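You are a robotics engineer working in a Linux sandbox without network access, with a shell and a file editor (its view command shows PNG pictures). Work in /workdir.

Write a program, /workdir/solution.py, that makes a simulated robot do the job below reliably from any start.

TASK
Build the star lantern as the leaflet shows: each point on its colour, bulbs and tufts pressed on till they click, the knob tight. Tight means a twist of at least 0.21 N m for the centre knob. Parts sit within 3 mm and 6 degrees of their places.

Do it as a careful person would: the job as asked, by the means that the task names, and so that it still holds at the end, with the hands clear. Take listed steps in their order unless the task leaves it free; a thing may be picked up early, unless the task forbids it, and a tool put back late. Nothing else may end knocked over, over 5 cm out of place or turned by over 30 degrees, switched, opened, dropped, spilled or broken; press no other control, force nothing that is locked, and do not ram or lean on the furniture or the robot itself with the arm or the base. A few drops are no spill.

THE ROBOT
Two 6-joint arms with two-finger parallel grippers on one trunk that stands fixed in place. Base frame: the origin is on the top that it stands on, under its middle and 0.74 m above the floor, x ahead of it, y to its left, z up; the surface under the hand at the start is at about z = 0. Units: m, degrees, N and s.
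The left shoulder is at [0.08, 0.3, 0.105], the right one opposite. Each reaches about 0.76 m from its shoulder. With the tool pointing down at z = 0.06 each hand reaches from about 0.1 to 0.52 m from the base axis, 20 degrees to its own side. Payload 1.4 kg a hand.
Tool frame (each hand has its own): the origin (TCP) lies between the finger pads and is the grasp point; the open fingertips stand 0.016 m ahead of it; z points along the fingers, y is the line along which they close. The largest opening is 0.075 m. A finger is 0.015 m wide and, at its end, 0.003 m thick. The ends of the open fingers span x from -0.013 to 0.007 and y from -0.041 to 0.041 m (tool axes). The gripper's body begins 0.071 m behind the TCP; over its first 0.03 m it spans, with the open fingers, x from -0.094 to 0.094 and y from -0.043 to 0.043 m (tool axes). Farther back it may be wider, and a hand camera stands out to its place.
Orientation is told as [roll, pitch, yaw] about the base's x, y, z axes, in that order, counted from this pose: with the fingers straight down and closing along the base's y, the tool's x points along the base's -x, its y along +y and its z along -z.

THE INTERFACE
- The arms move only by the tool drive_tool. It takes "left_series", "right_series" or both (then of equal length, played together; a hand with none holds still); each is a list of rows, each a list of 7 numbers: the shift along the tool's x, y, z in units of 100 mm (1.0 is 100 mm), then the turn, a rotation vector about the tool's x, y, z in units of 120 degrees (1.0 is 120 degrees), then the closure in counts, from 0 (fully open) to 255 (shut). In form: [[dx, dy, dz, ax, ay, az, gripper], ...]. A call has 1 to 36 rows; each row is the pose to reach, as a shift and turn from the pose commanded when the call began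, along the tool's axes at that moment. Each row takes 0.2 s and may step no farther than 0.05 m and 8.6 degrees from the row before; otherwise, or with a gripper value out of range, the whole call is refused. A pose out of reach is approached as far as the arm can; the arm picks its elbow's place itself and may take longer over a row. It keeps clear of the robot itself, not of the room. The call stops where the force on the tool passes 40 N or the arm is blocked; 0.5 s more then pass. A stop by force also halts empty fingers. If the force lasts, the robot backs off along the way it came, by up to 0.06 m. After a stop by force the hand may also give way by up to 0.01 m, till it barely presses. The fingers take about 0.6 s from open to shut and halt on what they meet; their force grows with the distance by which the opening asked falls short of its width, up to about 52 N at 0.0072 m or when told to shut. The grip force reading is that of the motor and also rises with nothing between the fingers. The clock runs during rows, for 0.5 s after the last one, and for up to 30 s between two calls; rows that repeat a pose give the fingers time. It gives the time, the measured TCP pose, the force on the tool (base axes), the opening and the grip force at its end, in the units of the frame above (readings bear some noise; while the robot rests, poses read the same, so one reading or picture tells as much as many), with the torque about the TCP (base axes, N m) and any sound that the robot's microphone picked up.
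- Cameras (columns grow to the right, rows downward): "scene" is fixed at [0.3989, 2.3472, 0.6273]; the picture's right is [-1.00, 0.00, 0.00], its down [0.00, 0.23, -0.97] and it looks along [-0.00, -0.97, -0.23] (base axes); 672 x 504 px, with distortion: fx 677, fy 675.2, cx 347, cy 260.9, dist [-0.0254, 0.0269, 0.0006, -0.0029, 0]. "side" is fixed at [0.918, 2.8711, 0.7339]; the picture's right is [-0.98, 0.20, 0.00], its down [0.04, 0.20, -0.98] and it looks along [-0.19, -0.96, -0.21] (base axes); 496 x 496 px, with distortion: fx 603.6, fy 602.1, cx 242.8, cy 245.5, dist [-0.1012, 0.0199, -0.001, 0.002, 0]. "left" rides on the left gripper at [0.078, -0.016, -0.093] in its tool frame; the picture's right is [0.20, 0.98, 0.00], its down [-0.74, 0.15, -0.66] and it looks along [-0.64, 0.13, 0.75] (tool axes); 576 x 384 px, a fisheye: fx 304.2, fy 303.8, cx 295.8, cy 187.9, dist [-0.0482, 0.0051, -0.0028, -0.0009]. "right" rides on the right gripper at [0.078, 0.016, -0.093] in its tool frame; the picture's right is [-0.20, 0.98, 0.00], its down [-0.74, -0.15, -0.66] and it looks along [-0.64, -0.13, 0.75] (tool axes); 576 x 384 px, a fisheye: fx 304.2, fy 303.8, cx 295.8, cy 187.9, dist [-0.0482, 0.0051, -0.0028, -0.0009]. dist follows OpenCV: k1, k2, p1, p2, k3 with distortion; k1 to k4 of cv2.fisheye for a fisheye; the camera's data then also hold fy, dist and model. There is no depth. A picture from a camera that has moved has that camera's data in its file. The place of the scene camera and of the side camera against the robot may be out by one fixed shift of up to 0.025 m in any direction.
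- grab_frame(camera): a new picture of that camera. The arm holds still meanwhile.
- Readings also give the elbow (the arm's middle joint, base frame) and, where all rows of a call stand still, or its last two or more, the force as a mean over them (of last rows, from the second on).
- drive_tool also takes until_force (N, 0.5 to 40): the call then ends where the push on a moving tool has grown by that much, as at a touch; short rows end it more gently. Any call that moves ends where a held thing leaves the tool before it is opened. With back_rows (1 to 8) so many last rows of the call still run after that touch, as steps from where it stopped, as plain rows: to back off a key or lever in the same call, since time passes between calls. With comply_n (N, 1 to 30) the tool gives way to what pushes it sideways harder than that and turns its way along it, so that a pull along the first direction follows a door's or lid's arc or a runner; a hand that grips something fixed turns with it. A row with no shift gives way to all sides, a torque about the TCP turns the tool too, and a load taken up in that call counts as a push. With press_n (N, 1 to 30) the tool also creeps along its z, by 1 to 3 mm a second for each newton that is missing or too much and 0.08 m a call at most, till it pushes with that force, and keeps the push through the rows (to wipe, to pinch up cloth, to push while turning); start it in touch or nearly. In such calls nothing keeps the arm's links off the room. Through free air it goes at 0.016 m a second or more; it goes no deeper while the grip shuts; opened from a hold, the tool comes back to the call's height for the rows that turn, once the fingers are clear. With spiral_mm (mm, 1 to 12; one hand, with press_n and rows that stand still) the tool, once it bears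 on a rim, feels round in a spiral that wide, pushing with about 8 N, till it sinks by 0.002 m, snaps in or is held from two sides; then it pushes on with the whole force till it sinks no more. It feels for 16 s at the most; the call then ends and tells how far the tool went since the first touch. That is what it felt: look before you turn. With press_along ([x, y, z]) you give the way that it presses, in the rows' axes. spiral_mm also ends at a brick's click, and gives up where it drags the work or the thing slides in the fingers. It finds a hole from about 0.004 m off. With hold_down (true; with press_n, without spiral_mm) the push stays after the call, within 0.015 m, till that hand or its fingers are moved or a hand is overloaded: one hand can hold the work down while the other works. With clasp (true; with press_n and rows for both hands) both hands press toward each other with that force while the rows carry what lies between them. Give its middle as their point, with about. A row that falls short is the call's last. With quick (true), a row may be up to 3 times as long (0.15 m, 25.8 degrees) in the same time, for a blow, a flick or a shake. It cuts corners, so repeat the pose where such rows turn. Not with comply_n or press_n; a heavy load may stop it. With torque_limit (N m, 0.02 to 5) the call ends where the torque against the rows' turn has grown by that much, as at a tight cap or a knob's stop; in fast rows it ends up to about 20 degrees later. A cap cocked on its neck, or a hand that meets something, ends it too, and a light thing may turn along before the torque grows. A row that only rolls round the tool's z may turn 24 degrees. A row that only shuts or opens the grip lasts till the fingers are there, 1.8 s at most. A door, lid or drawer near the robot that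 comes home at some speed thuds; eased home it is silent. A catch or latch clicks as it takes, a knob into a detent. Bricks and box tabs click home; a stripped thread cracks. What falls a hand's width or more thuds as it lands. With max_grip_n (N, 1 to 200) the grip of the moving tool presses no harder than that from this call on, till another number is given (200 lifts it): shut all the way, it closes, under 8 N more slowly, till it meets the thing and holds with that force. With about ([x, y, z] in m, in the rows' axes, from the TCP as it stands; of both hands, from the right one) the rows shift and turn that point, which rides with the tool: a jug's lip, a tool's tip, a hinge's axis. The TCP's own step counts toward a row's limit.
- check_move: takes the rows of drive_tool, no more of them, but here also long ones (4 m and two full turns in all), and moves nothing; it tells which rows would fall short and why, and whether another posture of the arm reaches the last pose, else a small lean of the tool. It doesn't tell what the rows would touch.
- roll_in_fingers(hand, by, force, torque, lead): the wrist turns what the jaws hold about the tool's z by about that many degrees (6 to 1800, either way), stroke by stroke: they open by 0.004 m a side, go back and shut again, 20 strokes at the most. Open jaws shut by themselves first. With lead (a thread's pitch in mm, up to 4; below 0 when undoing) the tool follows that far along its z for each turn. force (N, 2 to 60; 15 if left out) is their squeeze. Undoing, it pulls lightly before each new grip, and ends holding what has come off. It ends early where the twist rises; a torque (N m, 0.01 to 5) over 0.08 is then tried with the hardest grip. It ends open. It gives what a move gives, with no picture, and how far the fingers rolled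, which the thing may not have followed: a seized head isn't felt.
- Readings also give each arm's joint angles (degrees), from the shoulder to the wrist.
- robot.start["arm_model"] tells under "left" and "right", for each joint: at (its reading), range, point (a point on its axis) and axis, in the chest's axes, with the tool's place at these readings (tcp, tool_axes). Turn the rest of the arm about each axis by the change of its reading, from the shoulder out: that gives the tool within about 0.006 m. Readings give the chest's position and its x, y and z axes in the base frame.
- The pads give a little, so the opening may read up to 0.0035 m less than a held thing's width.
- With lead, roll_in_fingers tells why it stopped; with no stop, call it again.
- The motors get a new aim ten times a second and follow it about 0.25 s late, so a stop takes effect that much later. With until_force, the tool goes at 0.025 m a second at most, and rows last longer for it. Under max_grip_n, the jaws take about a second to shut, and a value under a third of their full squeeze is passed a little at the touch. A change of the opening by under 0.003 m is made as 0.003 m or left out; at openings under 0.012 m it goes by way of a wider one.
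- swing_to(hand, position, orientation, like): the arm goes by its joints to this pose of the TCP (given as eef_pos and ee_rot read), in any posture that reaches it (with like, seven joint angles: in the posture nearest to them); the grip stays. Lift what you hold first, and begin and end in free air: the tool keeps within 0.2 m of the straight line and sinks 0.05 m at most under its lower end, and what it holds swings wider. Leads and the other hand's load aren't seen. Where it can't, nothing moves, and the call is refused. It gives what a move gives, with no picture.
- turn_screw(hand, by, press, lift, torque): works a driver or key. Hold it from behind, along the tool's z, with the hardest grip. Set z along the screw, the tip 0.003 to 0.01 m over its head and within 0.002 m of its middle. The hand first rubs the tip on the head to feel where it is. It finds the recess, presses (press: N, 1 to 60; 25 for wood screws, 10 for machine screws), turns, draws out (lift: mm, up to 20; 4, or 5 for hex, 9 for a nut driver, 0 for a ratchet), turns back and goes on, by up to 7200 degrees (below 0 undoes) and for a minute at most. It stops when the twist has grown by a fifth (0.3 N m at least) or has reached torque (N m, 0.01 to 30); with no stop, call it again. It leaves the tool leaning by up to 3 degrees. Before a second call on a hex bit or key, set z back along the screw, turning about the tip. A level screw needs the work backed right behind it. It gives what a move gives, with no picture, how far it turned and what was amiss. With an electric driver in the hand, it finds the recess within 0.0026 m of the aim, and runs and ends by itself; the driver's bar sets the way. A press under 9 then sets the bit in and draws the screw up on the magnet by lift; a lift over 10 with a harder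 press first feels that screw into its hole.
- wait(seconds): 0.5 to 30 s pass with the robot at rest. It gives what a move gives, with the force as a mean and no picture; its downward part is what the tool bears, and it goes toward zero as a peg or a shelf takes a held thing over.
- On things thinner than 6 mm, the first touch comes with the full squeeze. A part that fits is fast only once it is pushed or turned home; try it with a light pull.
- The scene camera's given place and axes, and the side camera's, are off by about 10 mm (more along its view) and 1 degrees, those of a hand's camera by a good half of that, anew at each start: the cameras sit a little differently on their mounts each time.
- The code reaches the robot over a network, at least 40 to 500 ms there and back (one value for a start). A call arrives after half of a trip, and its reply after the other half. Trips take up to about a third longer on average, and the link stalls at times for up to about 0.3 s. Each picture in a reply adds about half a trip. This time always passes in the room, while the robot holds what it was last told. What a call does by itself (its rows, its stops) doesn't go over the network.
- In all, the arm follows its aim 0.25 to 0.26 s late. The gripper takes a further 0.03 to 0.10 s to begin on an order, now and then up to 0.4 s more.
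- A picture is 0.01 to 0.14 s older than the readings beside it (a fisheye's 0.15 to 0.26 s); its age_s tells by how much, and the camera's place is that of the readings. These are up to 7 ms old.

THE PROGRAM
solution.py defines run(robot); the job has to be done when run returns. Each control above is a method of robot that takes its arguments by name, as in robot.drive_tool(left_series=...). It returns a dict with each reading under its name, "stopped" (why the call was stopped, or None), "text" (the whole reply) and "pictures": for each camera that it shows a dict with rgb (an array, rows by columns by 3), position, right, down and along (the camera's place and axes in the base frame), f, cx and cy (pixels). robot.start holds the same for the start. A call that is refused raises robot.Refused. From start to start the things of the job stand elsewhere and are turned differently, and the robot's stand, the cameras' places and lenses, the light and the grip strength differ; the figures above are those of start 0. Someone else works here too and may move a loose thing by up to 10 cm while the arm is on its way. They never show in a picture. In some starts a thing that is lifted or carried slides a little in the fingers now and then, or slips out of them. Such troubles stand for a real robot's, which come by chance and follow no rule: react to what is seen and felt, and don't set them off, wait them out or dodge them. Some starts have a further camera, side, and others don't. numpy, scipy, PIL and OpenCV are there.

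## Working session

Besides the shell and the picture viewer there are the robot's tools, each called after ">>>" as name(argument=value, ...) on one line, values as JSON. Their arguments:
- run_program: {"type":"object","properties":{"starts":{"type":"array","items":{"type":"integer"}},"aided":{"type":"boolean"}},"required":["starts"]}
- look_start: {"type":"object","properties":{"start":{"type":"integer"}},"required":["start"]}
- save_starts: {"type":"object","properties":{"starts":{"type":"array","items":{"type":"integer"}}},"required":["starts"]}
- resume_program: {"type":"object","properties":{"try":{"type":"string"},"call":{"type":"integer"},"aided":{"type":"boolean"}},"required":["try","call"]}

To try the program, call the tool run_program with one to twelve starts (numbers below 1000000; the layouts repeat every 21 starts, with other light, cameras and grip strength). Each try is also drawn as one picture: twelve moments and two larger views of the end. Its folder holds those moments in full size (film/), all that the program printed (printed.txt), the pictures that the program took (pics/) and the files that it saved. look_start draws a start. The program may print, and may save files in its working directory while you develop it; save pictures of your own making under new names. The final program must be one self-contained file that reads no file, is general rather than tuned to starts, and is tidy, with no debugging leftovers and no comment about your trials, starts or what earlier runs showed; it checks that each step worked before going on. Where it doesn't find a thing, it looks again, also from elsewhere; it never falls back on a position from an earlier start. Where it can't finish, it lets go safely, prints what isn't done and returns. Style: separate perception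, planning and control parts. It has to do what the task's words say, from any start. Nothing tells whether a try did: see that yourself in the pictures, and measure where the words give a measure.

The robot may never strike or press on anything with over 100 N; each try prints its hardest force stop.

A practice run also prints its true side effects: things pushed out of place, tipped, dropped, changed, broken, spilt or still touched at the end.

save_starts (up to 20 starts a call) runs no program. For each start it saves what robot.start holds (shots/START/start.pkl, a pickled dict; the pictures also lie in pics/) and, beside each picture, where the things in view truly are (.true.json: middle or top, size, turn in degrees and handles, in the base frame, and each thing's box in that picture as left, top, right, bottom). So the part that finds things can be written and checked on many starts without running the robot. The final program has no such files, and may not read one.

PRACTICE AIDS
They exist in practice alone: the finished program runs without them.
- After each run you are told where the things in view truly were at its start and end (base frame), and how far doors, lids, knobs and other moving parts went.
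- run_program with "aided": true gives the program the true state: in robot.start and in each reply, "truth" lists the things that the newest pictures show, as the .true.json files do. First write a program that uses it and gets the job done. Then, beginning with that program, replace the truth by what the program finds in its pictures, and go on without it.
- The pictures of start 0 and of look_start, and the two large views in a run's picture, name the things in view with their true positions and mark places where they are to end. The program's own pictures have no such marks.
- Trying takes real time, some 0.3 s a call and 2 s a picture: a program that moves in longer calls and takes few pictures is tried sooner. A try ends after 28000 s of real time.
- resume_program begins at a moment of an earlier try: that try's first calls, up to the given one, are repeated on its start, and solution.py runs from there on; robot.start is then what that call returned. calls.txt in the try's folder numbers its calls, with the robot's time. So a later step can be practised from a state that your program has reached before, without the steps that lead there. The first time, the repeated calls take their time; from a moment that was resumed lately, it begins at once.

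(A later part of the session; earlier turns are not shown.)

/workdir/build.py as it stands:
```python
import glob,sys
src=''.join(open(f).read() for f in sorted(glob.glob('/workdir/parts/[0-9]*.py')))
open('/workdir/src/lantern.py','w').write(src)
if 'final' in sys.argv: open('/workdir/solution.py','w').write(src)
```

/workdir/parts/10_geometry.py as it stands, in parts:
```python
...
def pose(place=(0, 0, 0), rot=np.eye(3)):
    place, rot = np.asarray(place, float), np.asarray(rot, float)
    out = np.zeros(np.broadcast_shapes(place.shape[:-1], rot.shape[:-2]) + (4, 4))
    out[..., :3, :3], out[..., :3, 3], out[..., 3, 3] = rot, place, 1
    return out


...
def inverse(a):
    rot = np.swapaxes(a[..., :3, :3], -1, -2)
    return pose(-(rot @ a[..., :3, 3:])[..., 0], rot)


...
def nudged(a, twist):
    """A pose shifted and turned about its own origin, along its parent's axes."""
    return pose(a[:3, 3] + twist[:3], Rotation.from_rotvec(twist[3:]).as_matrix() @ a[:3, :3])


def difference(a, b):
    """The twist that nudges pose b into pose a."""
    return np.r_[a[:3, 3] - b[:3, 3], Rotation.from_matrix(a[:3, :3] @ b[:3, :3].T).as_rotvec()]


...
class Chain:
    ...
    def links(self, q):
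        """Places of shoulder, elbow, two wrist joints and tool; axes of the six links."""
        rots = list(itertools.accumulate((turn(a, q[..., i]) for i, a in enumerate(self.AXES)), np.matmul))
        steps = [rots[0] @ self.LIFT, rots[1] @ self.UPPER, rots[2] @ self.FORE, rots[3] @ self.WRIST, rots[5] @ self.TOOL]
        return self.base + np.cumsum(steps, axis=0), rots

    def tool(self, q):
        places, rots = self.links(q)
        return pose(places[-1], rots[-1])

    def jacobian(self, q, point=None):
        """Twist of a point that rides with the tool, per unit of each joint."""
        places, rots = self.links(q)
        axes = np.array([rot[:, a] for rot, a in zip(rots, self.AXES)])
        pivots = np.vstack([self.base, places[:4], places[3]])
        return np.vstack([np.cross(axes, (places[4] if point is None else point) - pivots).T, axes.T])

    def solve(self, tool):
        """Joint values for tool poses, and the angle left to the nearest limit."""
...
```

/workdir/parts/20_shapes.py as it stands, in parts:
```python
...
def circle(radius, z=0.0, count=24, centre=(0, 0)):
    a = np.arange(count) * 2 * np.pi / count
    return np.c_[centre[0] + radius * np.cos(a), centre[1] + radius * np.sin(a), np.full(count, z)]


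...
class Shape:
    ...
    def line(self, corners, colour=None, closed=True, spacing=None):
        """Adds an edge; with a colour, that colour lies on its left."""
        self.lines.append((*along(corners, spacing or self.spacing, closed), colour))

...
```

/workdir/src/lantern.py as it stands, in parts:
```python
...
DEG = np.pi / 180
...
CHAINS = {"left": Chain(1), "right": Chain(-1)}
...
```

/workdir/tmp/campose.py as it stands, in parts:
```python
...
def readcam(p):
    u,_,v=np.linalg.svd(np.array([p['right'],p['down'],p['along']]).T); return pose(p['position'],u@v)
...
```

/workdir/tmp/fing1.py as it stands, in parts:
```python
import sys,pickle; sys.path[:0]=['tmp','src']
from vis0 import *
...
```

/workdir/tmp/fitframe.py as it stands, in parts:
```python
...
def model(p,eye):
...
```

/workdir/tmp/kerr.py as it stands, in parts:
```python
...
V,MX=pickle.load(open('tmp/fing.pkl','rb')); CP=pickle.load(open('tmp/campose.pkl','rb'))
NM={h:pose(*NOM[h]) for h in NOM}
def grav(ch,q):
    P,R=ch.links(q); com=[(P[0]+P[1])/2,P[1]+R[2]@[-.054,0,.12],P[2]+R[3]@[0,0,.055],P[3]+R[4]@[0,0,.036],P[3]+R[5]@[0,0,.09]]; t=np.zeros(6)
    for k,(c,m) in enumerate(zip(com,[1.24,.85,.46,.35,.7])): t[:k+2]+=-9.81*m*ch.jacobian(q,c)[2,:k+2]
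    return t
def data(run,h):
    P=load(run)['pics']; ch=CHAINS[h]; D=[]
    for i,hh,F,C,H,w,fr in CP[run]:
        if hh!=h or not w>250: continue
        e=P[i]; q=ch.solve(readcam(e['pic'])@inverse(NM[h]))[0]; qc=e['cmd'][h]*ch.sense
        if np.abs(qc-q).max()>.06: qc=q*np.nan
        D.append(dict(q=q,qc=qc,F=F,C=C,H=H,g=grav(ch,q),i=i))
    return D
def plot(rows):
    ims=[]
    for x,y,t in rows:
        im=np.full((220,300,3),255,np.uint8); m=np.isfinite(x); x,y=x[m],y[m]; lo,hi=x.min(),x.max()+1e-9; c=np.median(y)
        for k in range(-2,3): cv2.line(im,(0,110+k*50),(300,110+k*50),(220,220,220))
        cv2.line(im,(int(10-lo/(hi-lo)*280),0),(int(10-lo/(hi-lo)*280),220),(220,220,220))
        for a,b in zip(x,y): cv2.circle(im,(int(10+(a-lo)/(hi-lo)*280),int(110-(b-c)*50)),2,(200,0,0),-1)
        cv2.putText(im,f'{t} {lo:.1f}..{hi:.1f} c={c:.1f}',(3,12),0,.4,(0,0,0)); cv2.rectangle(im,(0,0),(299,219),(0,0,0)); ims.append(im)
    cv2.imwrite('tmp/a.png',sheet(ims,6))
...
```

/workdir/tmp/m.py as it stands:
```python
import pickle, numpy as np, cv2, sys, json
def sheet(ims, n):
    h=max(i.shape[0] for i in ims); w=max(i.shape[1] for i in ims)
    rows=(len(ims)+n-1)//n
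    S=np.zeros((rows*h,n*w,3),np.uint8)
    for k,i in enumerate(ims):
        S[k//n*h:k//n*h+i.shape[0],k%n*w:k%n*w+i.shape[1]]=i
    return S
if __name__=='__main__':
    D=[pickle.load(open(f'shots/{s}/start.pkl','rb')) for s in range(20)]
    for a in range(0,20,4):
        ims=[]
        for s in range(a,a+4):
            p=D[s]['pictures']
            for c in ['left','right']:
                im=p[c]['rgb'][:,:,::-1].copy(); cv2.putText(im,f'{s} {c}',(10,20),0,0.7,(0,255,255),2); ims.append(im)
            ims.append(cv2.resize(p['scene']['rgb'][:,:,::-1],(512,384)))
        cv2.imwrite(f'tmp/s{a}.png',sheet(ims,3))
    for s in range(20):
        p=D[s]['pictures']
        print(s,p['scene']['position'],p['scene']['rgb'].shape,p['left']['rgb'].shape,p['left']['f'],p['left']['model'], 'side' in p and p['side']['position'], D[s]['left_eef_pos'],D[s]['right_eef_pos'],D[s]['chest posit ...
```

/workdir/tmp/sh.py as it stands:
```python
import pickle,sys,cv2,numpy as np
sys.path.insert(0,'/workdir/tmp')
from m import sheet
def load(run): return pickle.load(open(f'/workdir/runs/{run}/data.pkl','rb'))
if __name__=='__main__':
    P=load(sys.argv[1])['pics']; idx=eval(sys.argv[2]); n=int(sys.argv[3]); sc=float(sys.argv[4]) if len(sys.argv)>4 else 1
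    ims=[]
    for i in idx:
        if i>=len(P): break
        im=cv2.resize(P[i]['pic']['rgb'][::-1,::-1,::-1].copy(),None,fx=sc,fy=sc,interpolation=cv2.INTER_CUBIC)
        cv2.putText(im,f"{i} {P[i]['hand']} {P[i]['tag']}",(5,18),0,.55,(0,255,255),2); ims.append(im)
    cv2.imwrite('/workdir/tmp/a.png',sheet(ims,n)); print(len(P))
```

View /workdir/tmp/a.png

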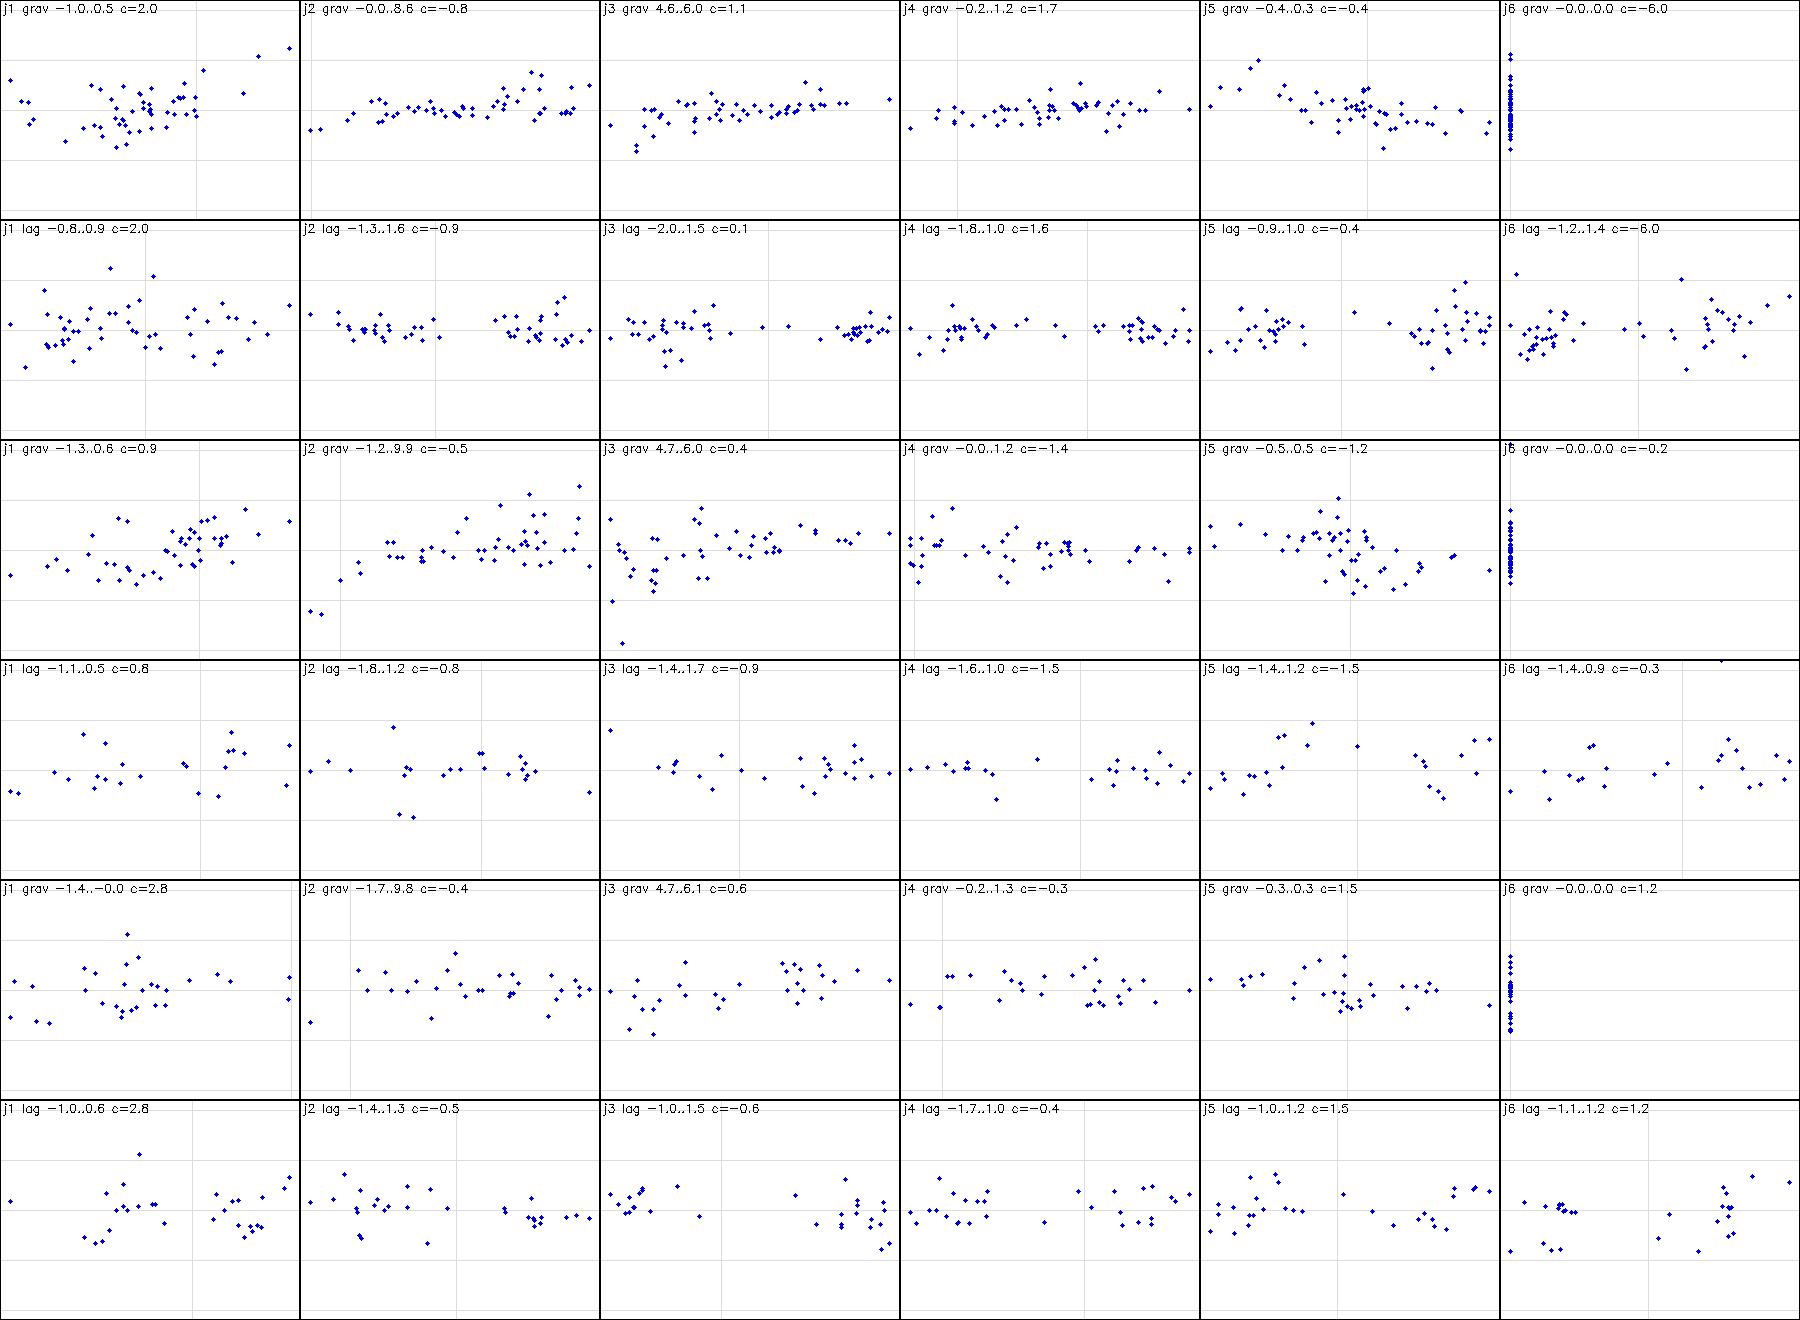

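```bash
cd /workdir; cat > tmp/kerr2.py <<'E'
from kerr import *
def fkx(ch,q,dl):
    P,R=ch.links(q); p=P[-1]+R[1]@[0,0,dl[0]]+R[2]@[0,0,dl[1]]+R[3]@[0,0,dl[2]]+R[1]@[0,dl[3],0]+R[0]@[dl[4],0,0]
    return pose(p,R[-1])
groups=dict(off=(6,.05),flex=(6,.01),frame=(3,None),base=(6,None),mount=(6,None),link=(5,.004),gain=(6,.02),lag=(6,.004),sgn=(6,.004),s2=(6,.01),c2=(6,.01))
def fit(run,h,use,verbose=False):
    D=data(run,h); ch=CHAINS[h]; M=nudged(NM[h],MX[run,h]); sig=[];ix={};n=0
    for k in use:
        m,s=groups[k]; s={'frame':[.0005,.0005,.006],'base':[.01]*3+[.01]*3,'mount':[.003]*3+[.01]*3}.get(k,[s]*m); sig+=s; ix[k]=slice(n,n+m); n+=m
    sig=np.array(sig)
    N=np.diag(np.array([.0002]*3+[.0005]*3)**2)
    for d in D: d['W']=np.linalg.cholesky(np.linalg.inv(np.linalg.inv(d['H'])*1.+N)).T
    def f(y,raw=False):
        x=y*sig; G={k:x[ix[k]] if k in ix else np.zeros(groups[k][0]) for k in groups}
        Fx=nudged(D[0]['F'],np.r_[G['frame'][:2],0,0,0,G['frame'][2]]); r=[]; B=nudged(pose(ch.base),G['base'])@pose(-ch.base); Mx=nudged(M,G['mount'])
        for d in D:
            q=d['q']; lag=np.nan_to_num(np.tanh((d['qc']-q)/.005))
            C=inverse(Fx)@B@fkx(ch,q+G['off']+G['flex']*d['g']+G['gain']*q+G['lag']*lag+G['sgn']*np.tanh(d['g']/.1)+G['s2']*np.sin(2*q)+G['c2']*np.cos(2*q),G['link'])@Mx
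            e=difference(C,d['C']); r.append(e if raw else d['W']@e)
        return (np.array(r),G) if raw else np.r_[np.ravel(r),y]
    o=least_squares(f,np.zeros(n),max_nfev=6); r,G=f(o.x,True)
    print(run,h,len(D),'+'.join(use),'chi',round(2*o.cost/len(D)/6,2),(r.std(0)*([1000]*3+[57.3]*3)).round(2))
    if verbose:
        for k in use: print('   ',k,(G[k]*({'frame':[1000,1000,57.3],'base':[1000]*3+[57.3]*3,'mount':[1000]*3+[57.3]*3,'link':1000}.get(k,57.3))).round(2))
if __name__=='__main__':
  for run,h in [('006_start8','left'),('006_start2','left')]:
    b=['off','flex','frame']
    fit(run,h,b+['base'],1); fit(run,h,b+['mount'],1); fit(run,h,b+['base','mount'],1)
    for k in ['link','gain','lag','sgn']: fit(run,h,b+['base','mount',k],k=='lag')
E
cd tmp; sed -i "s#'tmp/#'/workdir/tmp/#g" kerr.py campose.py fing1.py; sed -i "s#\['tmp','src'\]#['/workdir/tmp','/workdir/src']#" fing1.py; time python kerr2.py
```

```text
006_start8 left 51 off+flex+frame+base chi 6.64 [0.73 1.2  0.63 0.19 0.11 0.17]
    off [ 0.02 -0.25  0.26  2.13 -0.18 -6.  ]
    flex [-0.    0.07  0.08  0.55  1.35 -0.  ]
    frame [ 0.01 -0.03  0.09]
    base [-2.52 13.09 -3.71 -0.16 -1.22  0.  ]
006_start8 left 51 off+flex+frame+mount chi 7.3 [0.62 0.92 0.81 0.24 0.11 0.16]
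    off [ 1.65 -1.11  1.43  1.77 -0.34 -5.76]
    flex [-0.    0.06 -0.08  0.61  0.37  0.  ]
    frame [ 4.15 -1.71  1.78]
    mount [ 2.68 -0.34  0.05  0.02 -0.28 -0.24]
006_start8 left 51 off+flex+frame+base+mount chi 5.31 [0.54 0.7  0.51 0.11 0.09 0.16]
    off [ 0.05 -0.23  0.44  2.08 -0.23 -5.72]
    flex [-0.    0.06  0.04  0.51  0.87 -0.  ]
    frame [ 0.01 -0.03  0.09]
    base [-2.09 12.58 -2.27 -0.07 -0.91  0.  ]
    mount [ 1.83 -0.2   0.15  0.07 -0.16 -0.24]
006_start8 left 51 off+flex+frame+base+mount+link chi 5.28 [0.54 0.67 0.5  0.11 0.09 0.16]
006_start8 left 51 off+flex+frame+base+mount+gain chi 5.05 [0.49 0.68 0.48 0.1  0.09 0.16]
006_start8 left 51 off+flex+frame+base+mount+lag chi 1.67 [0.35 0.45 0.46 0.07 0.08 0.07]
    off [-0.05 -0.08  0.56  2.2  -0.23 -5.78]
    flex [-0.    0.05 -0.03  0.44  0.41  0.  ]
    frame [ 0.01 -0.03  0.09]
    base [-2.07 12.85 -3.72 -0.12 -0.87 -0.  ]
    mount [ 2.12 -0.37 -1.    0.   -0.16 -0.23]
    lag [-0.2  -0.09 -0.05 -0.06 -0.11 -0.08]
006_start8 left 51 off+flex+frame+base+mount+sgn chi 5.12 [0.5  0.69 0.51 0.11 0.09 0.16]
006_start2 left 47 off+flex+frame+base chi 10.42 [1.01 1.42 0.83 0.27 0.19 0.19]
    off [-0.24 -0.14 -1.72 -1.18 -1.12 -0.25]
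    flex [ 0.    0.1   0.41 -0.    1.47 -0.  ]
    frame [ 0.05 -0.02  0.03]
    base [-19.48   8.47  -2.09  -0.26  -1.34  -0.01]
006_start2 left 47 off+flex+frame+mount chi 18.1 [1.25 2.4  1.48 0.36 0.31 0.18]
    off [ 0.19 -2.09  2.49 -1.88 -1.2   0.11]
    flex [ 0.    0.13 -0.11  0.18  0.53 -0.  ]
    frame [13.15 -3.85  0.15]
    mount [ 3.48  0.33 -4.35  0.14 -0.44 -0.06]
006_start2 left 47 off+flex+frame+base+mount chi 6.98 [0.6  0.69 0.78 0.18 0.19 0.18]
    off [-0.15 -0.17 -1.05 -1.41 -1.16 -0.13]
    flex [-0.    0.08  0.3  -0.11  0.58  0.  ]
    frame [ 0.05 -0.02  0.02]
    base [-18.63   7.8   -0.72  -0.14  -0.84  -0.01]
    mount [ 2.33  0.04 -1.82  0.08 -0.12 -0.03]
006_start2 left 47 off+flex+frame+base+mount+link chi 6.92 [0.58 0.66 0.86 0.18 0.19 0.18]
006_start2 left 47 off+flex+frame+base+mount+gain chi 6.21 [0.58 0.67 0.68 0.17 0.16 0.17]
006_start2 left 47 off+flex+frame+base+mount+lag chi 6.22 [0.56 0.72 0.78 0.17 0.18 0.17]
    off [-0.18  0.01 -1.17 -1.41 -1.19 -0.13]
    flex [-0.    0.07  0.3  -0.13  0.49 -0.  ]
    frame [ 0.05 -0.02  0.02]
    base [-19.13   7.9   -0.64  -0.15  -0.86  -0.01]
    mount [ 2.35  0.05 -1.78  0.09 -0.11 -0.04]
    lag [-0.14 -0.03 -0.01 -0.02 -0.08 -0.06]
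006_start2 left 47 off+flex+frame+base+mount+sgn chi 5.98 [0.62 0.63 0.62 0.15 0.13 0.18]
real	0m26.747s
user	0m30.251s
sys	0m0.591s
```

```bash
cd /workdir/tmp; python - <<'E'
import re
s=open('kerr.py').read()
s=s.replace("if np.abs(qc-q).max()>.06: qc=q*np.nan","""if np.abs(qc-q).max()>.06:
            pv=[k for k in range(i) if P[k]['hand']==h][-1]; qc=q+(q-ch.solve(readcam(P[pv]['pic'])@inverse(NM[h]))[0]).clip(-.02,.02)""")
open('kerr.py','w').write(s)
E
cat > k3.py <<'E'
from kerr2 import *
b=['off','flex','frame','base','mount','lag']
for run,h in [('006_start8','left'),('006_start2','left'),('006_start1','left'),('006_start5','left'),('006_start8','right'),('006_start2','right')]:
    fit(run,h,b,1)
    if run=='006_start8' and h=='left' or run=='006_start2' and h=='left':
        for k in (['link'],['gain'],['sgn'],['s2','c2']): fit(run,h,b+k,0)
E
python k3.py
```

```text
006_start8 left 51 off+flex+frame+base+mount+lag chi 1.67 [0.35 0.45 0.46 0.07 0.08 0.07]
    off [-0.05 -0.08  0.56  2.2  -0.23 -5.78]
    flex [-0.    0.05 -0.03  0.44  0.41  0.  ]
    frame [ 0.01 -0.03  0.09]
    base [-2.07 12.85 -3.72 -0.12 -0.87 -0.  ]
    mount [ 2.12 -0.37 -1.    0.   -0.16 -0.23]
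    lag [-0.2  -0.09 -0.05 -0.06 -0.11 -0.08]
006_start8 left 51 off+flex+frame+base+mount+lag+link chi 1.65 [0.35 0.44 0.46 0.07 0.08 0.07]
006_start8 left 51 off+flex+frame+base+mount+lag+gain chi 1.61 [0.33 0.44 0.45 0.07 0.07 0.07]
006_start8 left 51 off+flex+frame+base+mount+lag+sgn chi 1.39 [0.31 0.43 0.45 0.07 0.07 0.08]
006_start8 left 51 off+flex+frame+base+mount+lag+s2+c2 chi 1.47 [0.32 0.44 0.44 0.07 0.06 0.07]
006_start2 left 47 off+flex+frame+base+mount+lag chi 4.8 [0.5  0.71 0.73 0.15 0.17 0.14]
    off [-0.22  0.1  -1.12 -1.32 -1.2  -0.16]
    flex [ 0.    0.06  0.26 -0.11  0.4  -0.  ]
    frame [ 0.05 -0.02  0.02]
    base [-19.45   8.14  -1.44  -0.17  -0.89  -0.01]
    mount [ 2.04  0.08 -1.86  0.07 -0.1  -0.03]
    lag [-0.11 -0.04 -0.03 -0.06 -0.12 -0.1 ]
006_start2 left 47 off+flex+frame+base+mount+lag+link chi 4.74 [0.55 0.74 0.75 0.15 0.17 0.14]
006_start2 left 47 off+flex+frame+base+mount+lag+gain chi 4.25 [0.53 0.65 0.69 0.14 0.15 0.13]
006_start2 left 47 off+flex+frame+base+mount+lag+sgn chi 3.84 [0.57 0.6  0.64 0.11 0.11 0.13]
006_start2 left 47 off+flex+frame+base+mount+lag+s2+c2 chi 3.9 [0.49 0.6  0.58 0.13 0.13 0.13]
006_start1 left 29 off+flex+frame+base+mount+lag chi 1.28 [0.81 0.64 0.69 0.12 0.14 0.08]
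    off [ 0.59  0.33 -1.41  0.15  2.16  0.87]
    flex [-0.    0.04  0.24  0.    0.75 -0.  ]
    frame [ 0.01 -0.05  0.15]
    base [-2.22 19.   -1.62  0.18 -0.84  0.02]
    mount [ 1.82  0.35 -1.11  0.02 -0.24 -0.  ]
    lag [-0.19 -0.06 -0.02 -0.05 -0.1  -0.06]
006_start5 left 28 off+flex+frame+base+mount+lag chi 7.67 [0.52 0.6  0.55 0.14 0.18 0.21]
    off [ 0.61 -0.16 -0.83 -3.44  0.81  3.13]
    flex [-0.    0.07  0.14  0.36  0.57  0.  ]
    frame [ 0.08  0.01 -0.04]
    base [-31.27  -3.33  -0.88   0.12  -0.71   0.02]
    mount [ 1.92  0.85 -0.86  0.19 -0.19  0.05]
    lag [-0.11 -0.07 -0.05 -0.05 -0.14 -0.12]
006_start8 right 28 off+flex+frame+base+mount+lag chi 2.29 [1.   0.88 0.86 0.13 0.22 0.08]
    off [ 0.49  0.49 -1.95  2.74  1.63  2.18]
    flex [ 0.    0.05  0.25 -0.03  0.19 -0.  ]
    frame [ 0.01 -0.02  0.12]
    base [-5.6   8.56 -4.62  0.1  -0.9   0.02]
    mount [ 1.46  0.35 -2.07 -0.04 -0.06  0.08]
    lag [-0.2  -0.1  -0.03 -0.01 -0.17 -0.07]
006_start2 right 23 off+flex+frame+base+mount+lag chi 6.23 [0.92 1.01 1.08 0.18 0.25 0.12]
    off [ 0.42 -0.24 -0.81  5.06  1.33 -2.45]
    flex [ 0.    0.08  0.09 -0.06  0.48  0.  ]
    frame [-0.01 -0.03  0.04]
    base [ 5.15 12.2  -7.2  -0.12 -0.78  0.02]
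    mount [ 1.63  0.59 -2.17 -0.34 -0.21 -0.13]
    lag [-0.18 -0.03  0.01  0.01 -0.13 -0.14]
```

```bash
cd /workdir/tmp; cat > k4.py <<'E'
from kerr2 import *
import kin0
rows=[]
for run,h in [('006_start8','left'),('006_start8','right'),('006_start1','left')]:
    ch=CHAINS[h]; L=load(run)['log']; X=[];Y=[];G=[];last=None
    for l in L:
        r=l['r']; qc=l['cmd'][h]*ch.sense
        if last is not None and np.allclose(qc,last): continue
        last=qc; p,R=kin0.pose(r,h); q=ch.solve(pose(p,R))[0]; F=np.r_[r.get(h+'_mean force',r[h+'_wrist_force']),r[h+'_wrist_torque']]
        X.append(qc-q); Y.append(ch.jacobian(q).T@F); G.append(grav(ch,q))
    X,Y,G=map(np.array,(X,Y,G)); print(run,h,len(X))
    for j in range(6):
        A=np.c_[X[:,j],np.ones(len(X))]; c=np.linalg.lstsq(A,Y[:,j],rcond=None)[0]
        up=X[:,j]>np.median(X[:,j])*0; print('  j',j+1,'Kp %.1f off %.2f res %.3f'%(c[0],c[1],(A@c-Y[:,j]).std()),'lag+ %.2f lag- %.2f'%(np.degrees(np.median(X[up,j])),np.degrees(np.median(X[~up,j]))))
    if h=='left':
        for j in range(6): rows.append((G[:,j] if 0<j<5 else np.arange(len(G))*1.,np.degrees(X[:,j])-np.median(np.degrees(X[:,j]))*0,f'j{j+1} lag vs grav'))
        for j in range(6): rows.append((np.degrees(X[:,j]),Y[:,j]*(.7 if j<3 else 7),f'j{j+1} tau vs lag'))
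import kerr
def plot(rows):
    ims=[]
    for x,y,t in rows:
        im=np.full((260,300,3),255,np.uint8); lo,hi=x.min(),x.max()+1e-9
        for k in range(-2,3): cv2.line(im,(0,130+k*50),(300,130+k*50),(220,220,220))
        for a,b in zip(x,y): cv2.circle(im,(int(10+(a-lo)/(hi-lo)*280),int(130-b*50)),2,(200,0,0),-1)
        cv2.putText(im,f'{t} {lo:.1f}..{hi:.1f}',(3,12),0,.4,(0,0,0)); cv2.rectangle(im,(0,0),(299,259),(0,0,0)); ims.append(im)
    cv2.imwrite('/workdir/tmp/a.png',sheet(ims,6))
plot(rows)
E
python k4.py
```

```text
006_start8 left 59
  j 1 Kp -43.8 off 0.04 res 0.263 lag+ 0.45 lag- -0.30
  j 2 Kp 41.7 off 0.20 res 0.578 lag+ 1.01 lag- -0.75
  j 3 Kp -105.2 off -0.01 res 0.825 lag+ 0.92 lag- -1.34
  j 4 Kp 37.0 off 0.40 res 1.367 lag+ 0.86 lag- -0.86
  j 5 Kp 2.4 off -0.02 res 0.242 lag+ 0.75 lag- -0.56
  j 6 Kp -9.1 off 0.02 res 0.163 lag+ 0.74 lag- -0.81
006_start8 right 34
  j 1 Kp -37.2 off 0.06 res 0.242 lag+ 0.44 lag- -0.38
  j 2 Kp 50.5 off 0.16 res 0.647 lag+ 0.78 lag- -0.58
  j 3 Kp -104.9 off -0.11 res 0.896 lag+ 0.80 lag- -1.24
  j 4 Kp 42.2 off 0.24 res 1.297 lag+ 0.68 lag- -0.75
  j 5 Kp -1.5 off -0.05 res 0.234 lag+ 0.82 lag- -0.90
  j 6 Kp -6.7 off 0.05 res 0.158 lag+ 0.69 lag- -0.61
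006_start1 left 33
  j 1 Kp -36.5 off 0.04 res 0.297 lag+ 0.30 lag- -0.36
  j 2 Kp 50.7 off 0.13 res 0.583 lag+ 0.95 lag- -0.60
  j 3 Kp -113.9 off -0.06 res 0.793 lag+ 0.85 lag- -1.35
  j 4 Kp -9.1 off 0.13 res 1.578 lag+ 0.72 lag- -0.96
  j 5 Kp -0.5 off -0.05 res 0.212 lag+ 0.68 lag- -0.62
  j 6 Kp -3.2 off 0.02 res 0.157 lag+ 0.62 lag- -0.73
```

View /workdir/tmp/a.png

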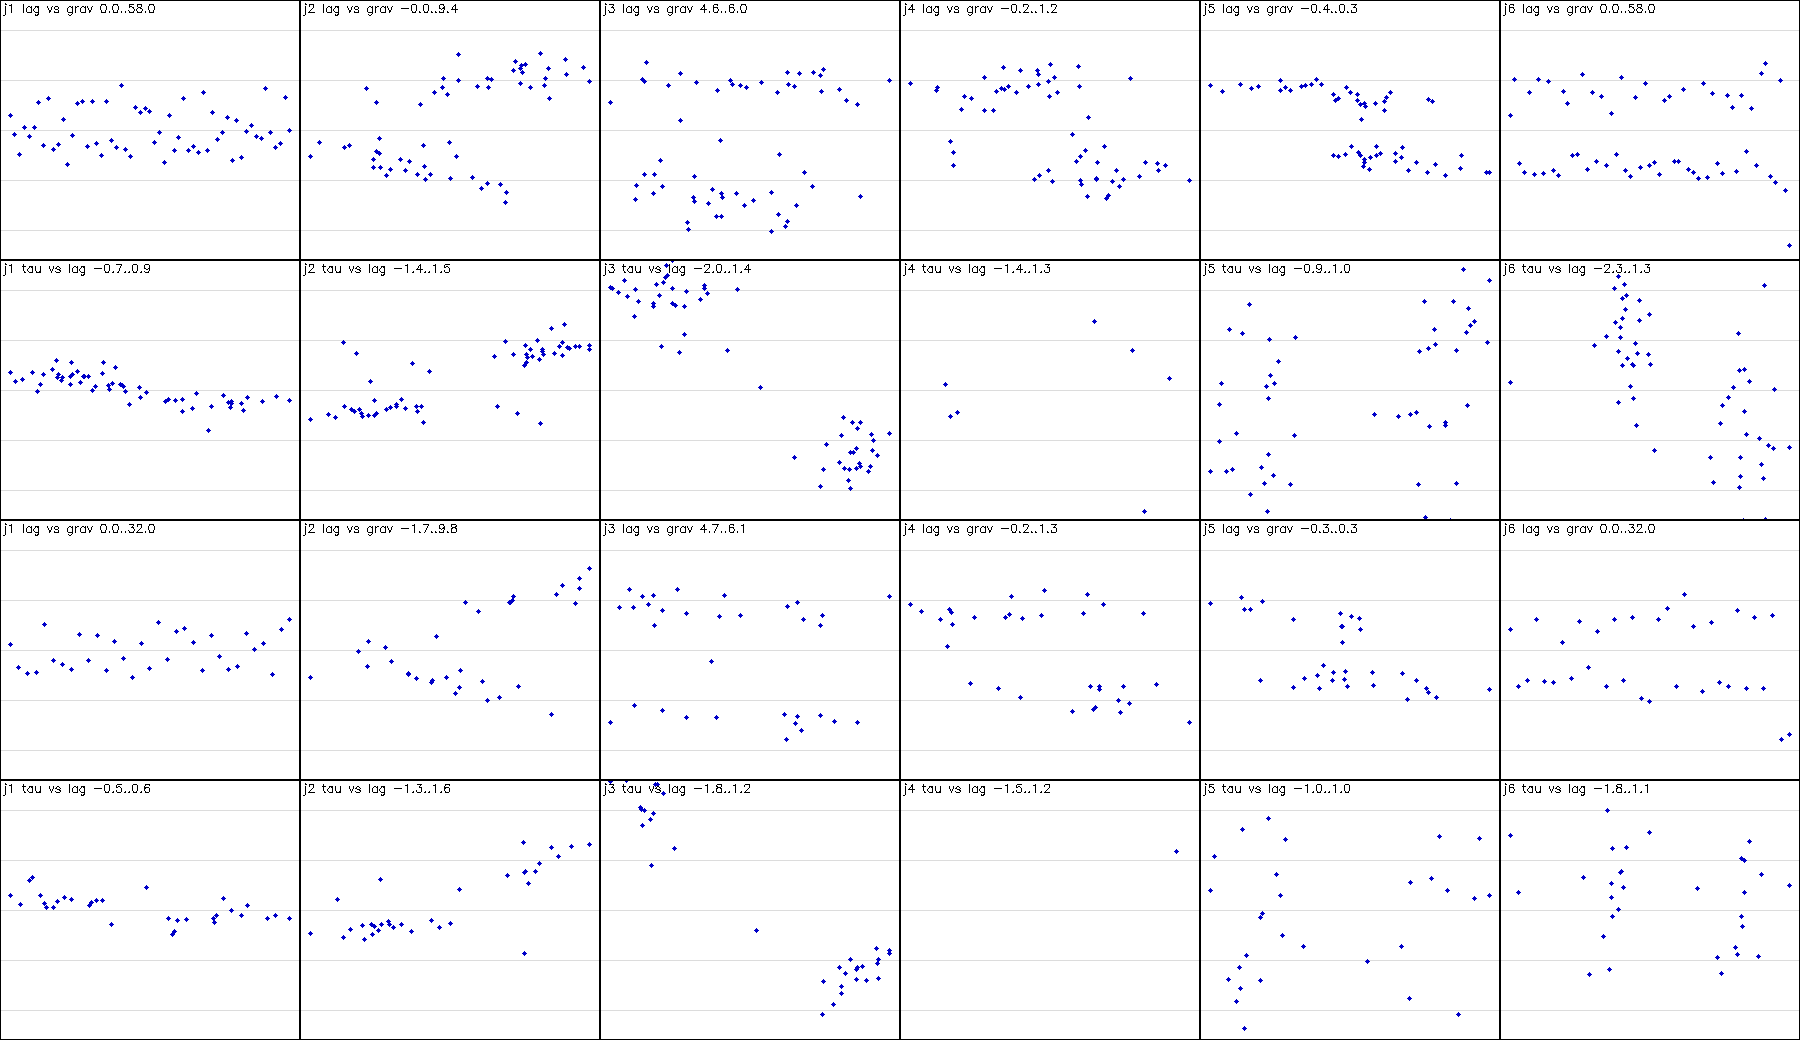

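```bash
cd /workdir/tmp; cat > k5.py <<'E'
from kerr2 import *
import kin0
A=[];Y=[];A2=[];A3=[];YT=[];AT=[];LAG=[];GG=[];AT2=[]
for run,h in [('006_start8','left'),('006_start8','right'),('006_start1','left')]:
    ch=CHAINS[h]; L=load(run)['log']; last=None
    for l in L:
        r=l['r']; qc=l['cmd'][h]*ch.sense
        if last is not None and np.allclose(qc,last): continue
        last=qc
        if h+'_mean force' not in r: continue
        p,R=kin0.pose(r,h); q=ch.solve(pose(p,R))[0]; J=ch.jacobian(q); lag=qc-q
        A.append(-np.linalg.pinv(J[:3].T)*lag); A2.append(-np.linalg.inv(J.T)[:3]*lag); A3.append(-np.c_[np.linalg.inv(J[:3,:3].T),np.zeros((3,3))]*lag); Y.append(r[h+'_wrist_force']); YT.append(r[h+'_wrist_torque']); AT.append(-np.linalg.inv(J.T)[3:]*lag); AT2.append(-np.c_[np.zeros((3,3)),np.linalg.inv(J[3:,3:].T)]*lag)
        LAG.append(lag); GG.append(grav(ch,q))
for n,a,y in [('pinv',A,Y),('full',A2,Y),('3j',A3,Y),('T',AT,YT),('Tw',AT2,YT)]:
    a=np.vstack(a); y=np.ravel(y); k=np.linalg.lstsq(a,y,rcond=None)[0]; print(n,k,(a@k-y).std(),y.std())
LAG=np.degrees(LAG); GG=np.array(GG)
for j in range(6):
    s=np.sign(LAG[:,j]); a=np.c_[s,s*np.abs(GG[:,j]),GG[:,j]]; o=least_squares(lambda k:a@k-LAG[:,j],np.zeros(3),loss='cauchy',f_scale=.15); print(j+1,o.x,np.median(np.abs(o.fun)))
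E
python k5.py
```

```text
pinv [ 59.181  28.676 162.682  -0.535  -5.214  36.711] 2.0731660397393674 4.404162978729316
full [31.427 43.973 38.281  5.602 -0.063  7.632] 1.341965990548832 4.404162978729316
3j [ 40.899 -14.325  80.597   0.      0.      0.   ] 2.581783371103952 4.404162978729316
T [-3.023  0.218 -0.433  4.895  3.626  4.623] 0.04314338930434524 0.08628698437678482
Tw [ 0.     0.    -0.     5.726  5.916  5.484] 0.03367622952958309 0.08628698437678482
1 [0.352 0.    0.   ] 0.15366694574341483
2 [ 0.219  0.127 -0.012] 0.12727752279254012
3 [ 0.622  0.093 -0.043] 0.15801340789353235
4 [ 0.68   0.277 -0.013] 0.1754821898308877
5 [ 0.598  0.609 -0.534] 0.11395034317692082
6 [0.706 0.    0.   ] 0.13116429826928527
```

```bash
cd /workdir/tmp; cat > k6.py <<'E'
from kerr import *
KP=np.array([80,80,80,10,10,10.])
SETS=[('006_start8','left'),('006_start8','right'),('006_start1','left'),('006_start2','left'),('006_start5','left'),('005_start0','left')]
DD=[]
for run,h in SETS:
    D=[d for d in data(run,h) if not(run=='006_start2' and d['i']>27) and not(run=='006_start5' and d['i']>23)]
    N=np.diag(np.array([.0002]*3+[.0005]*3)**2); ch=CHAINS[h]; M=nudged(NM[h],MX[run,h])
    # linearise about per-set rough fit
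    def rough(x): return np.r_[np.ravel([difference(inverse(D[0]['F'])@nudged(pose(ch.base),x[6:])@pose(-ch.base)@ch.tool(d['q']+x[:6])@M,d['C'])/[.001,.001,.001,.003,.003,.003] for d in D]),x*10]
    x0=least_squares(rough,np.zeros(12)).x; B=inverse(D[0]['F'])@nudged(pose(ch.base),x0[6:])@pose(-ch.base)
    for d in D:
        W=np.linalg.cholesky(np.linalg.inv(np.linalg.inv(d['H'])+N)).T
        def g(y): return W@difference(B@nudged(pose(ch.base),y[6:12])@pose(-ch.base)@ch.tool(d['q']+x0[:6]+y[:6])@nudged(M,y[12:]),d['C'])
        d['r']=g(np.zeros(18)); d['J']=np.stack([(g(e*1e-6)-d['r'])*1e6 for e in np.eye(18)],1)
    DD.append(D)
SIG=np.r_[[.05]*6,[.02]*3,[.01]*3,[.002]*3,[.003]*3]
def run(name,model,p0,per=None):
    def f(p):
        R=[]
        for D in DD:
            r=np.concatenate([d['r']+d['J'][:,:6]@model(p,d) for d in D]); J=np.vstack([d['J'] for d in D])*SIG
            if per is not None: J=np.c_[J,np.vstack([d['J'][:,:6]*model(p,d)*per for d in D])]
            y=-np.linalg.solve(J.T@J+np.eye(J.shape[1]),J.T@r); R.append(np.r_[r+J@y,y])
        f.R=R; return np.concatenate(R)
    o=least_squares(f,p0,x_scale=np.abs(p0)+1e-3,loss='soft_l1',f_scale=2); print(name,round(2*o.cost/sum(len(D) for D in DD)/6,2),[round((r**2).sum()/len(D)/6,2) for r,D in zip(f.R,DD)]); print(o.x.reshape(-1,6))
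lag=lambda d:d['qc']-d['q']; tau=lambda d:KP*lag(d)-d['g']
o=np.ones(6)
run('flex g + lag tanh',lambda p,d:DEG*(p[:6]*d['g']-p[6:]*np.tanh(lag(d)/.005)),np.r_[o*.1,o*.1])
run('flex g + lag lin',lambda p,d:DEG*(p[:6]*d['g'])-p[6:]*lag(d),np.r_[o*.1,o*.1])
run('flex tau',lambda p,d:-DEG*(p[:6]*tau(d)),np.r_[o*.1])
run('flex tau+ tanh',lambda p,d:-DEG*(p[:6]*tau(d)+p[6:12]*np.tanh(tau(d)/np.abs(p[12:]))),np.r_[o*.1,o*.1,[.3,.3,.3,.1,.1,.1]])
run('flex g + lag tanh + sgn',lambda p,d:DEG*(p[:6]*d['g']-p[6:12]*np.tanh(lag(d)/.005)+p[12:]*np.tanh(d['g']/[1,.5,.5,.1,.1,1])),np.r_[o*.1,o*.1,o*.1])
run('flex tau+ tanh, per-start',lambda p,d:-DEG*(p[:6]*tau(d)+p[6:12]*np.tanh(tau(d)/np.abs(p[12:]))),np.r_[o*.1,o*.1,[.3,.3,.3,.1,.1,.1]],.3)
E
python k6.py
```

```text
flex g + lag tanh 1.55 [np.float64(1.84), np.float64(2.58), np.float64(1.46), np.float64(3.3), np.float64(2.69), np.float64(1.68)]
[[0.1   0.045 0.113 0.169 0.448 1.856]
 [0.198 0.069 0.037 0.046 0.116 0.08 ]]
flex g + lag lin 1.73 [np.float64(1.78), np.float64(2.63), np.float64(1.72), np.float64(2.72), np.float64(7.14), np.float64(2.17)]
[[ 0.1    0.042  0.121  0.165  0.264 -5.055]
 [ 0.37   0.072  0.035  0.048  0.171  0.106]]
flex tau 1.82 [np.float64(1.84), np.float64(2.98), np.float64(1.82), np.float64(3.15), np.float64(6.86), np.float64(2.28)]
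[[0.258 0.047 0.024 0.319 0.732 0.558]]
flex tau+ tanh 1.04 [np.float64(1.24), np.float64(1.0), np.float64(0.84), np.float64(1.83), np.float64(1.34), np.float64(1.9)]
[[-0.186  0.037  0.016  0.206  0.112  0.986]
 [ 0.55   0.346  1.437  0.134  0.217 -0.05 ]
 [ 0.98   0.64   1.227  0.131  0.209  0.037]]
flex g + lag tanh + sgn 1.16 [np.float64(1.54), np.float64(1.33), np.float64(0.95), np.float64(1.49), np.float64(1.7), np.float64(2.09)]
[[ 0.1    0.039 -0.009  0.265  0.153 -0.81 ]
 [ 0.199  0.053  0.024  0.04   0.119  0.077]
 [-4.786  0.302  0.808  0.12   0.082  0.1  ]]
flex tau+ tanh, per-start 0.96 [np.float64(1.17), np.float64(0.96), np.float64(0.83), np.float64(1.38), np.float64(1.14), np.float64(1.68)]
[[-0.167  0.036  0.018  0.206 -0.013  0.986]
 [ 0.537  0.395  1.204  0.128  0.298 -0.046]
 [ 1.005  0.519  1.294  0.119  0.26  -0.036]]
```

```bash
cd /workdir/tmp
sed -i '/^run(/d' k6.py; cat >> k6.py <<'E'
r3=lambda a,b:np.r_[[a]*3,[b]*3]
run('shared',lambda p,d:-DEG*(r3(p[0],p[1])*tau(d)+r3(p[2],p[3])*np.tanh(tau(d)/r3(p[4],p[5]))),np.r_[.035,.2,.33,.15,.7,.15])
run('shared per',lambda p,d:-DEG*(r3(p[0],p[1])*tau(d)+r3(p[2],p[3])*np.tanh(tau(d)/r3(p[4],p[5]))),np.r_[.035,.2,.33,.15,.7,.15],.3)
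run('shared clip',lambda p,d:-DEG*(r3(p[0],p[1])*tau(d)+r3(p[2],p[3])*np.clip(tau(d)/r3(p[4],p[5]),-1,1)),np.r_[.035,.2,.33,.15,.7,.15],.3)
run('b each',lambda p,d:-DEG*(r3(p[0],p[1])*tau(d)+p[6:]*np.tanh(tau(d)/r3(p[4],p[5]))),np.r_[.035,.2,.33,.15,.7,.15,r3(.33,.15)],.3)
E
python k6.py
```

```text
shared 1.26 [np.float64(1.46), np.float64(1.44), np.float64(1.08), np.float64(2.29), np.float64(2.35), np.float64(1.9)]
[[0.028 0.175 0.228 0.158 0.585 0.211]]
shared per 1.0 [np.float64(1.2), np.float64(1.05), np.float64(0.82), np.float64(1.43), np.float64(1.49), np.float64(1.66)]
[[0.029 0.201 0.302 0.142 0.52  0.167]]
shared clip 1.02 [np.float64(1.19), np.float64(1.04), np.float64(0.88), np.float64(1.37), np.float64(1.49), np.float64(1.8)]
[[0.029 0.217 0.306 0.13  0.664 0.191]]
b each 0.98 [np.float64(1.19), np.float64(1.04), np.float64(0.81), np.float64(1.39), np.float64(1.44), np.float64(1.65)]
[[0.032 0.205 3.476 3.547 0.48  0.169]
 [0.195 0.36  1.004 0.14  0.18  0.086]]
```

```bash
cd /workdir; python - <<'E'
import sys,cv2,numpy as np; sys.path[:0]=['tmp','src']
from sh import load
from m import sheet
P=load('005_start0')['pics']; Q=load('006_start8')['pics']
def crop(e,cx,cy,r,s): 
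    im=e['pic']['rgb'][::-1,::-1,::-1]; im=cv2.copyMakeBorder(im,r,r,r,r,cv2.BORDER_CONSTANT)[cy:cy+2*r,cx:cx+2*r]; return cv2.resize(im,(420,420),interpolation=cv2.INTER_CUBIC)
ims=[crop(P[41],268,290,110,0),crop(P[41],242,275,35,0),crop(P[39],303,305,85,0),crop(P[39],303,290,40,0),crop(P[34],258,270,40,0),crop(P[34],543,318,32,0),crop(P[46],92,300,35,0),crop(P[46],310,298,40,0),crop(Q[80],88,295,50,0),crop(Q[62],90,275,45,0),crop(P[24],315,225,50,0),crop(Q[80],335,185,40,0)]
cv2.imwrite('tmp/a.png',sheet(ims,4))
E
```

```text
(no output)
```

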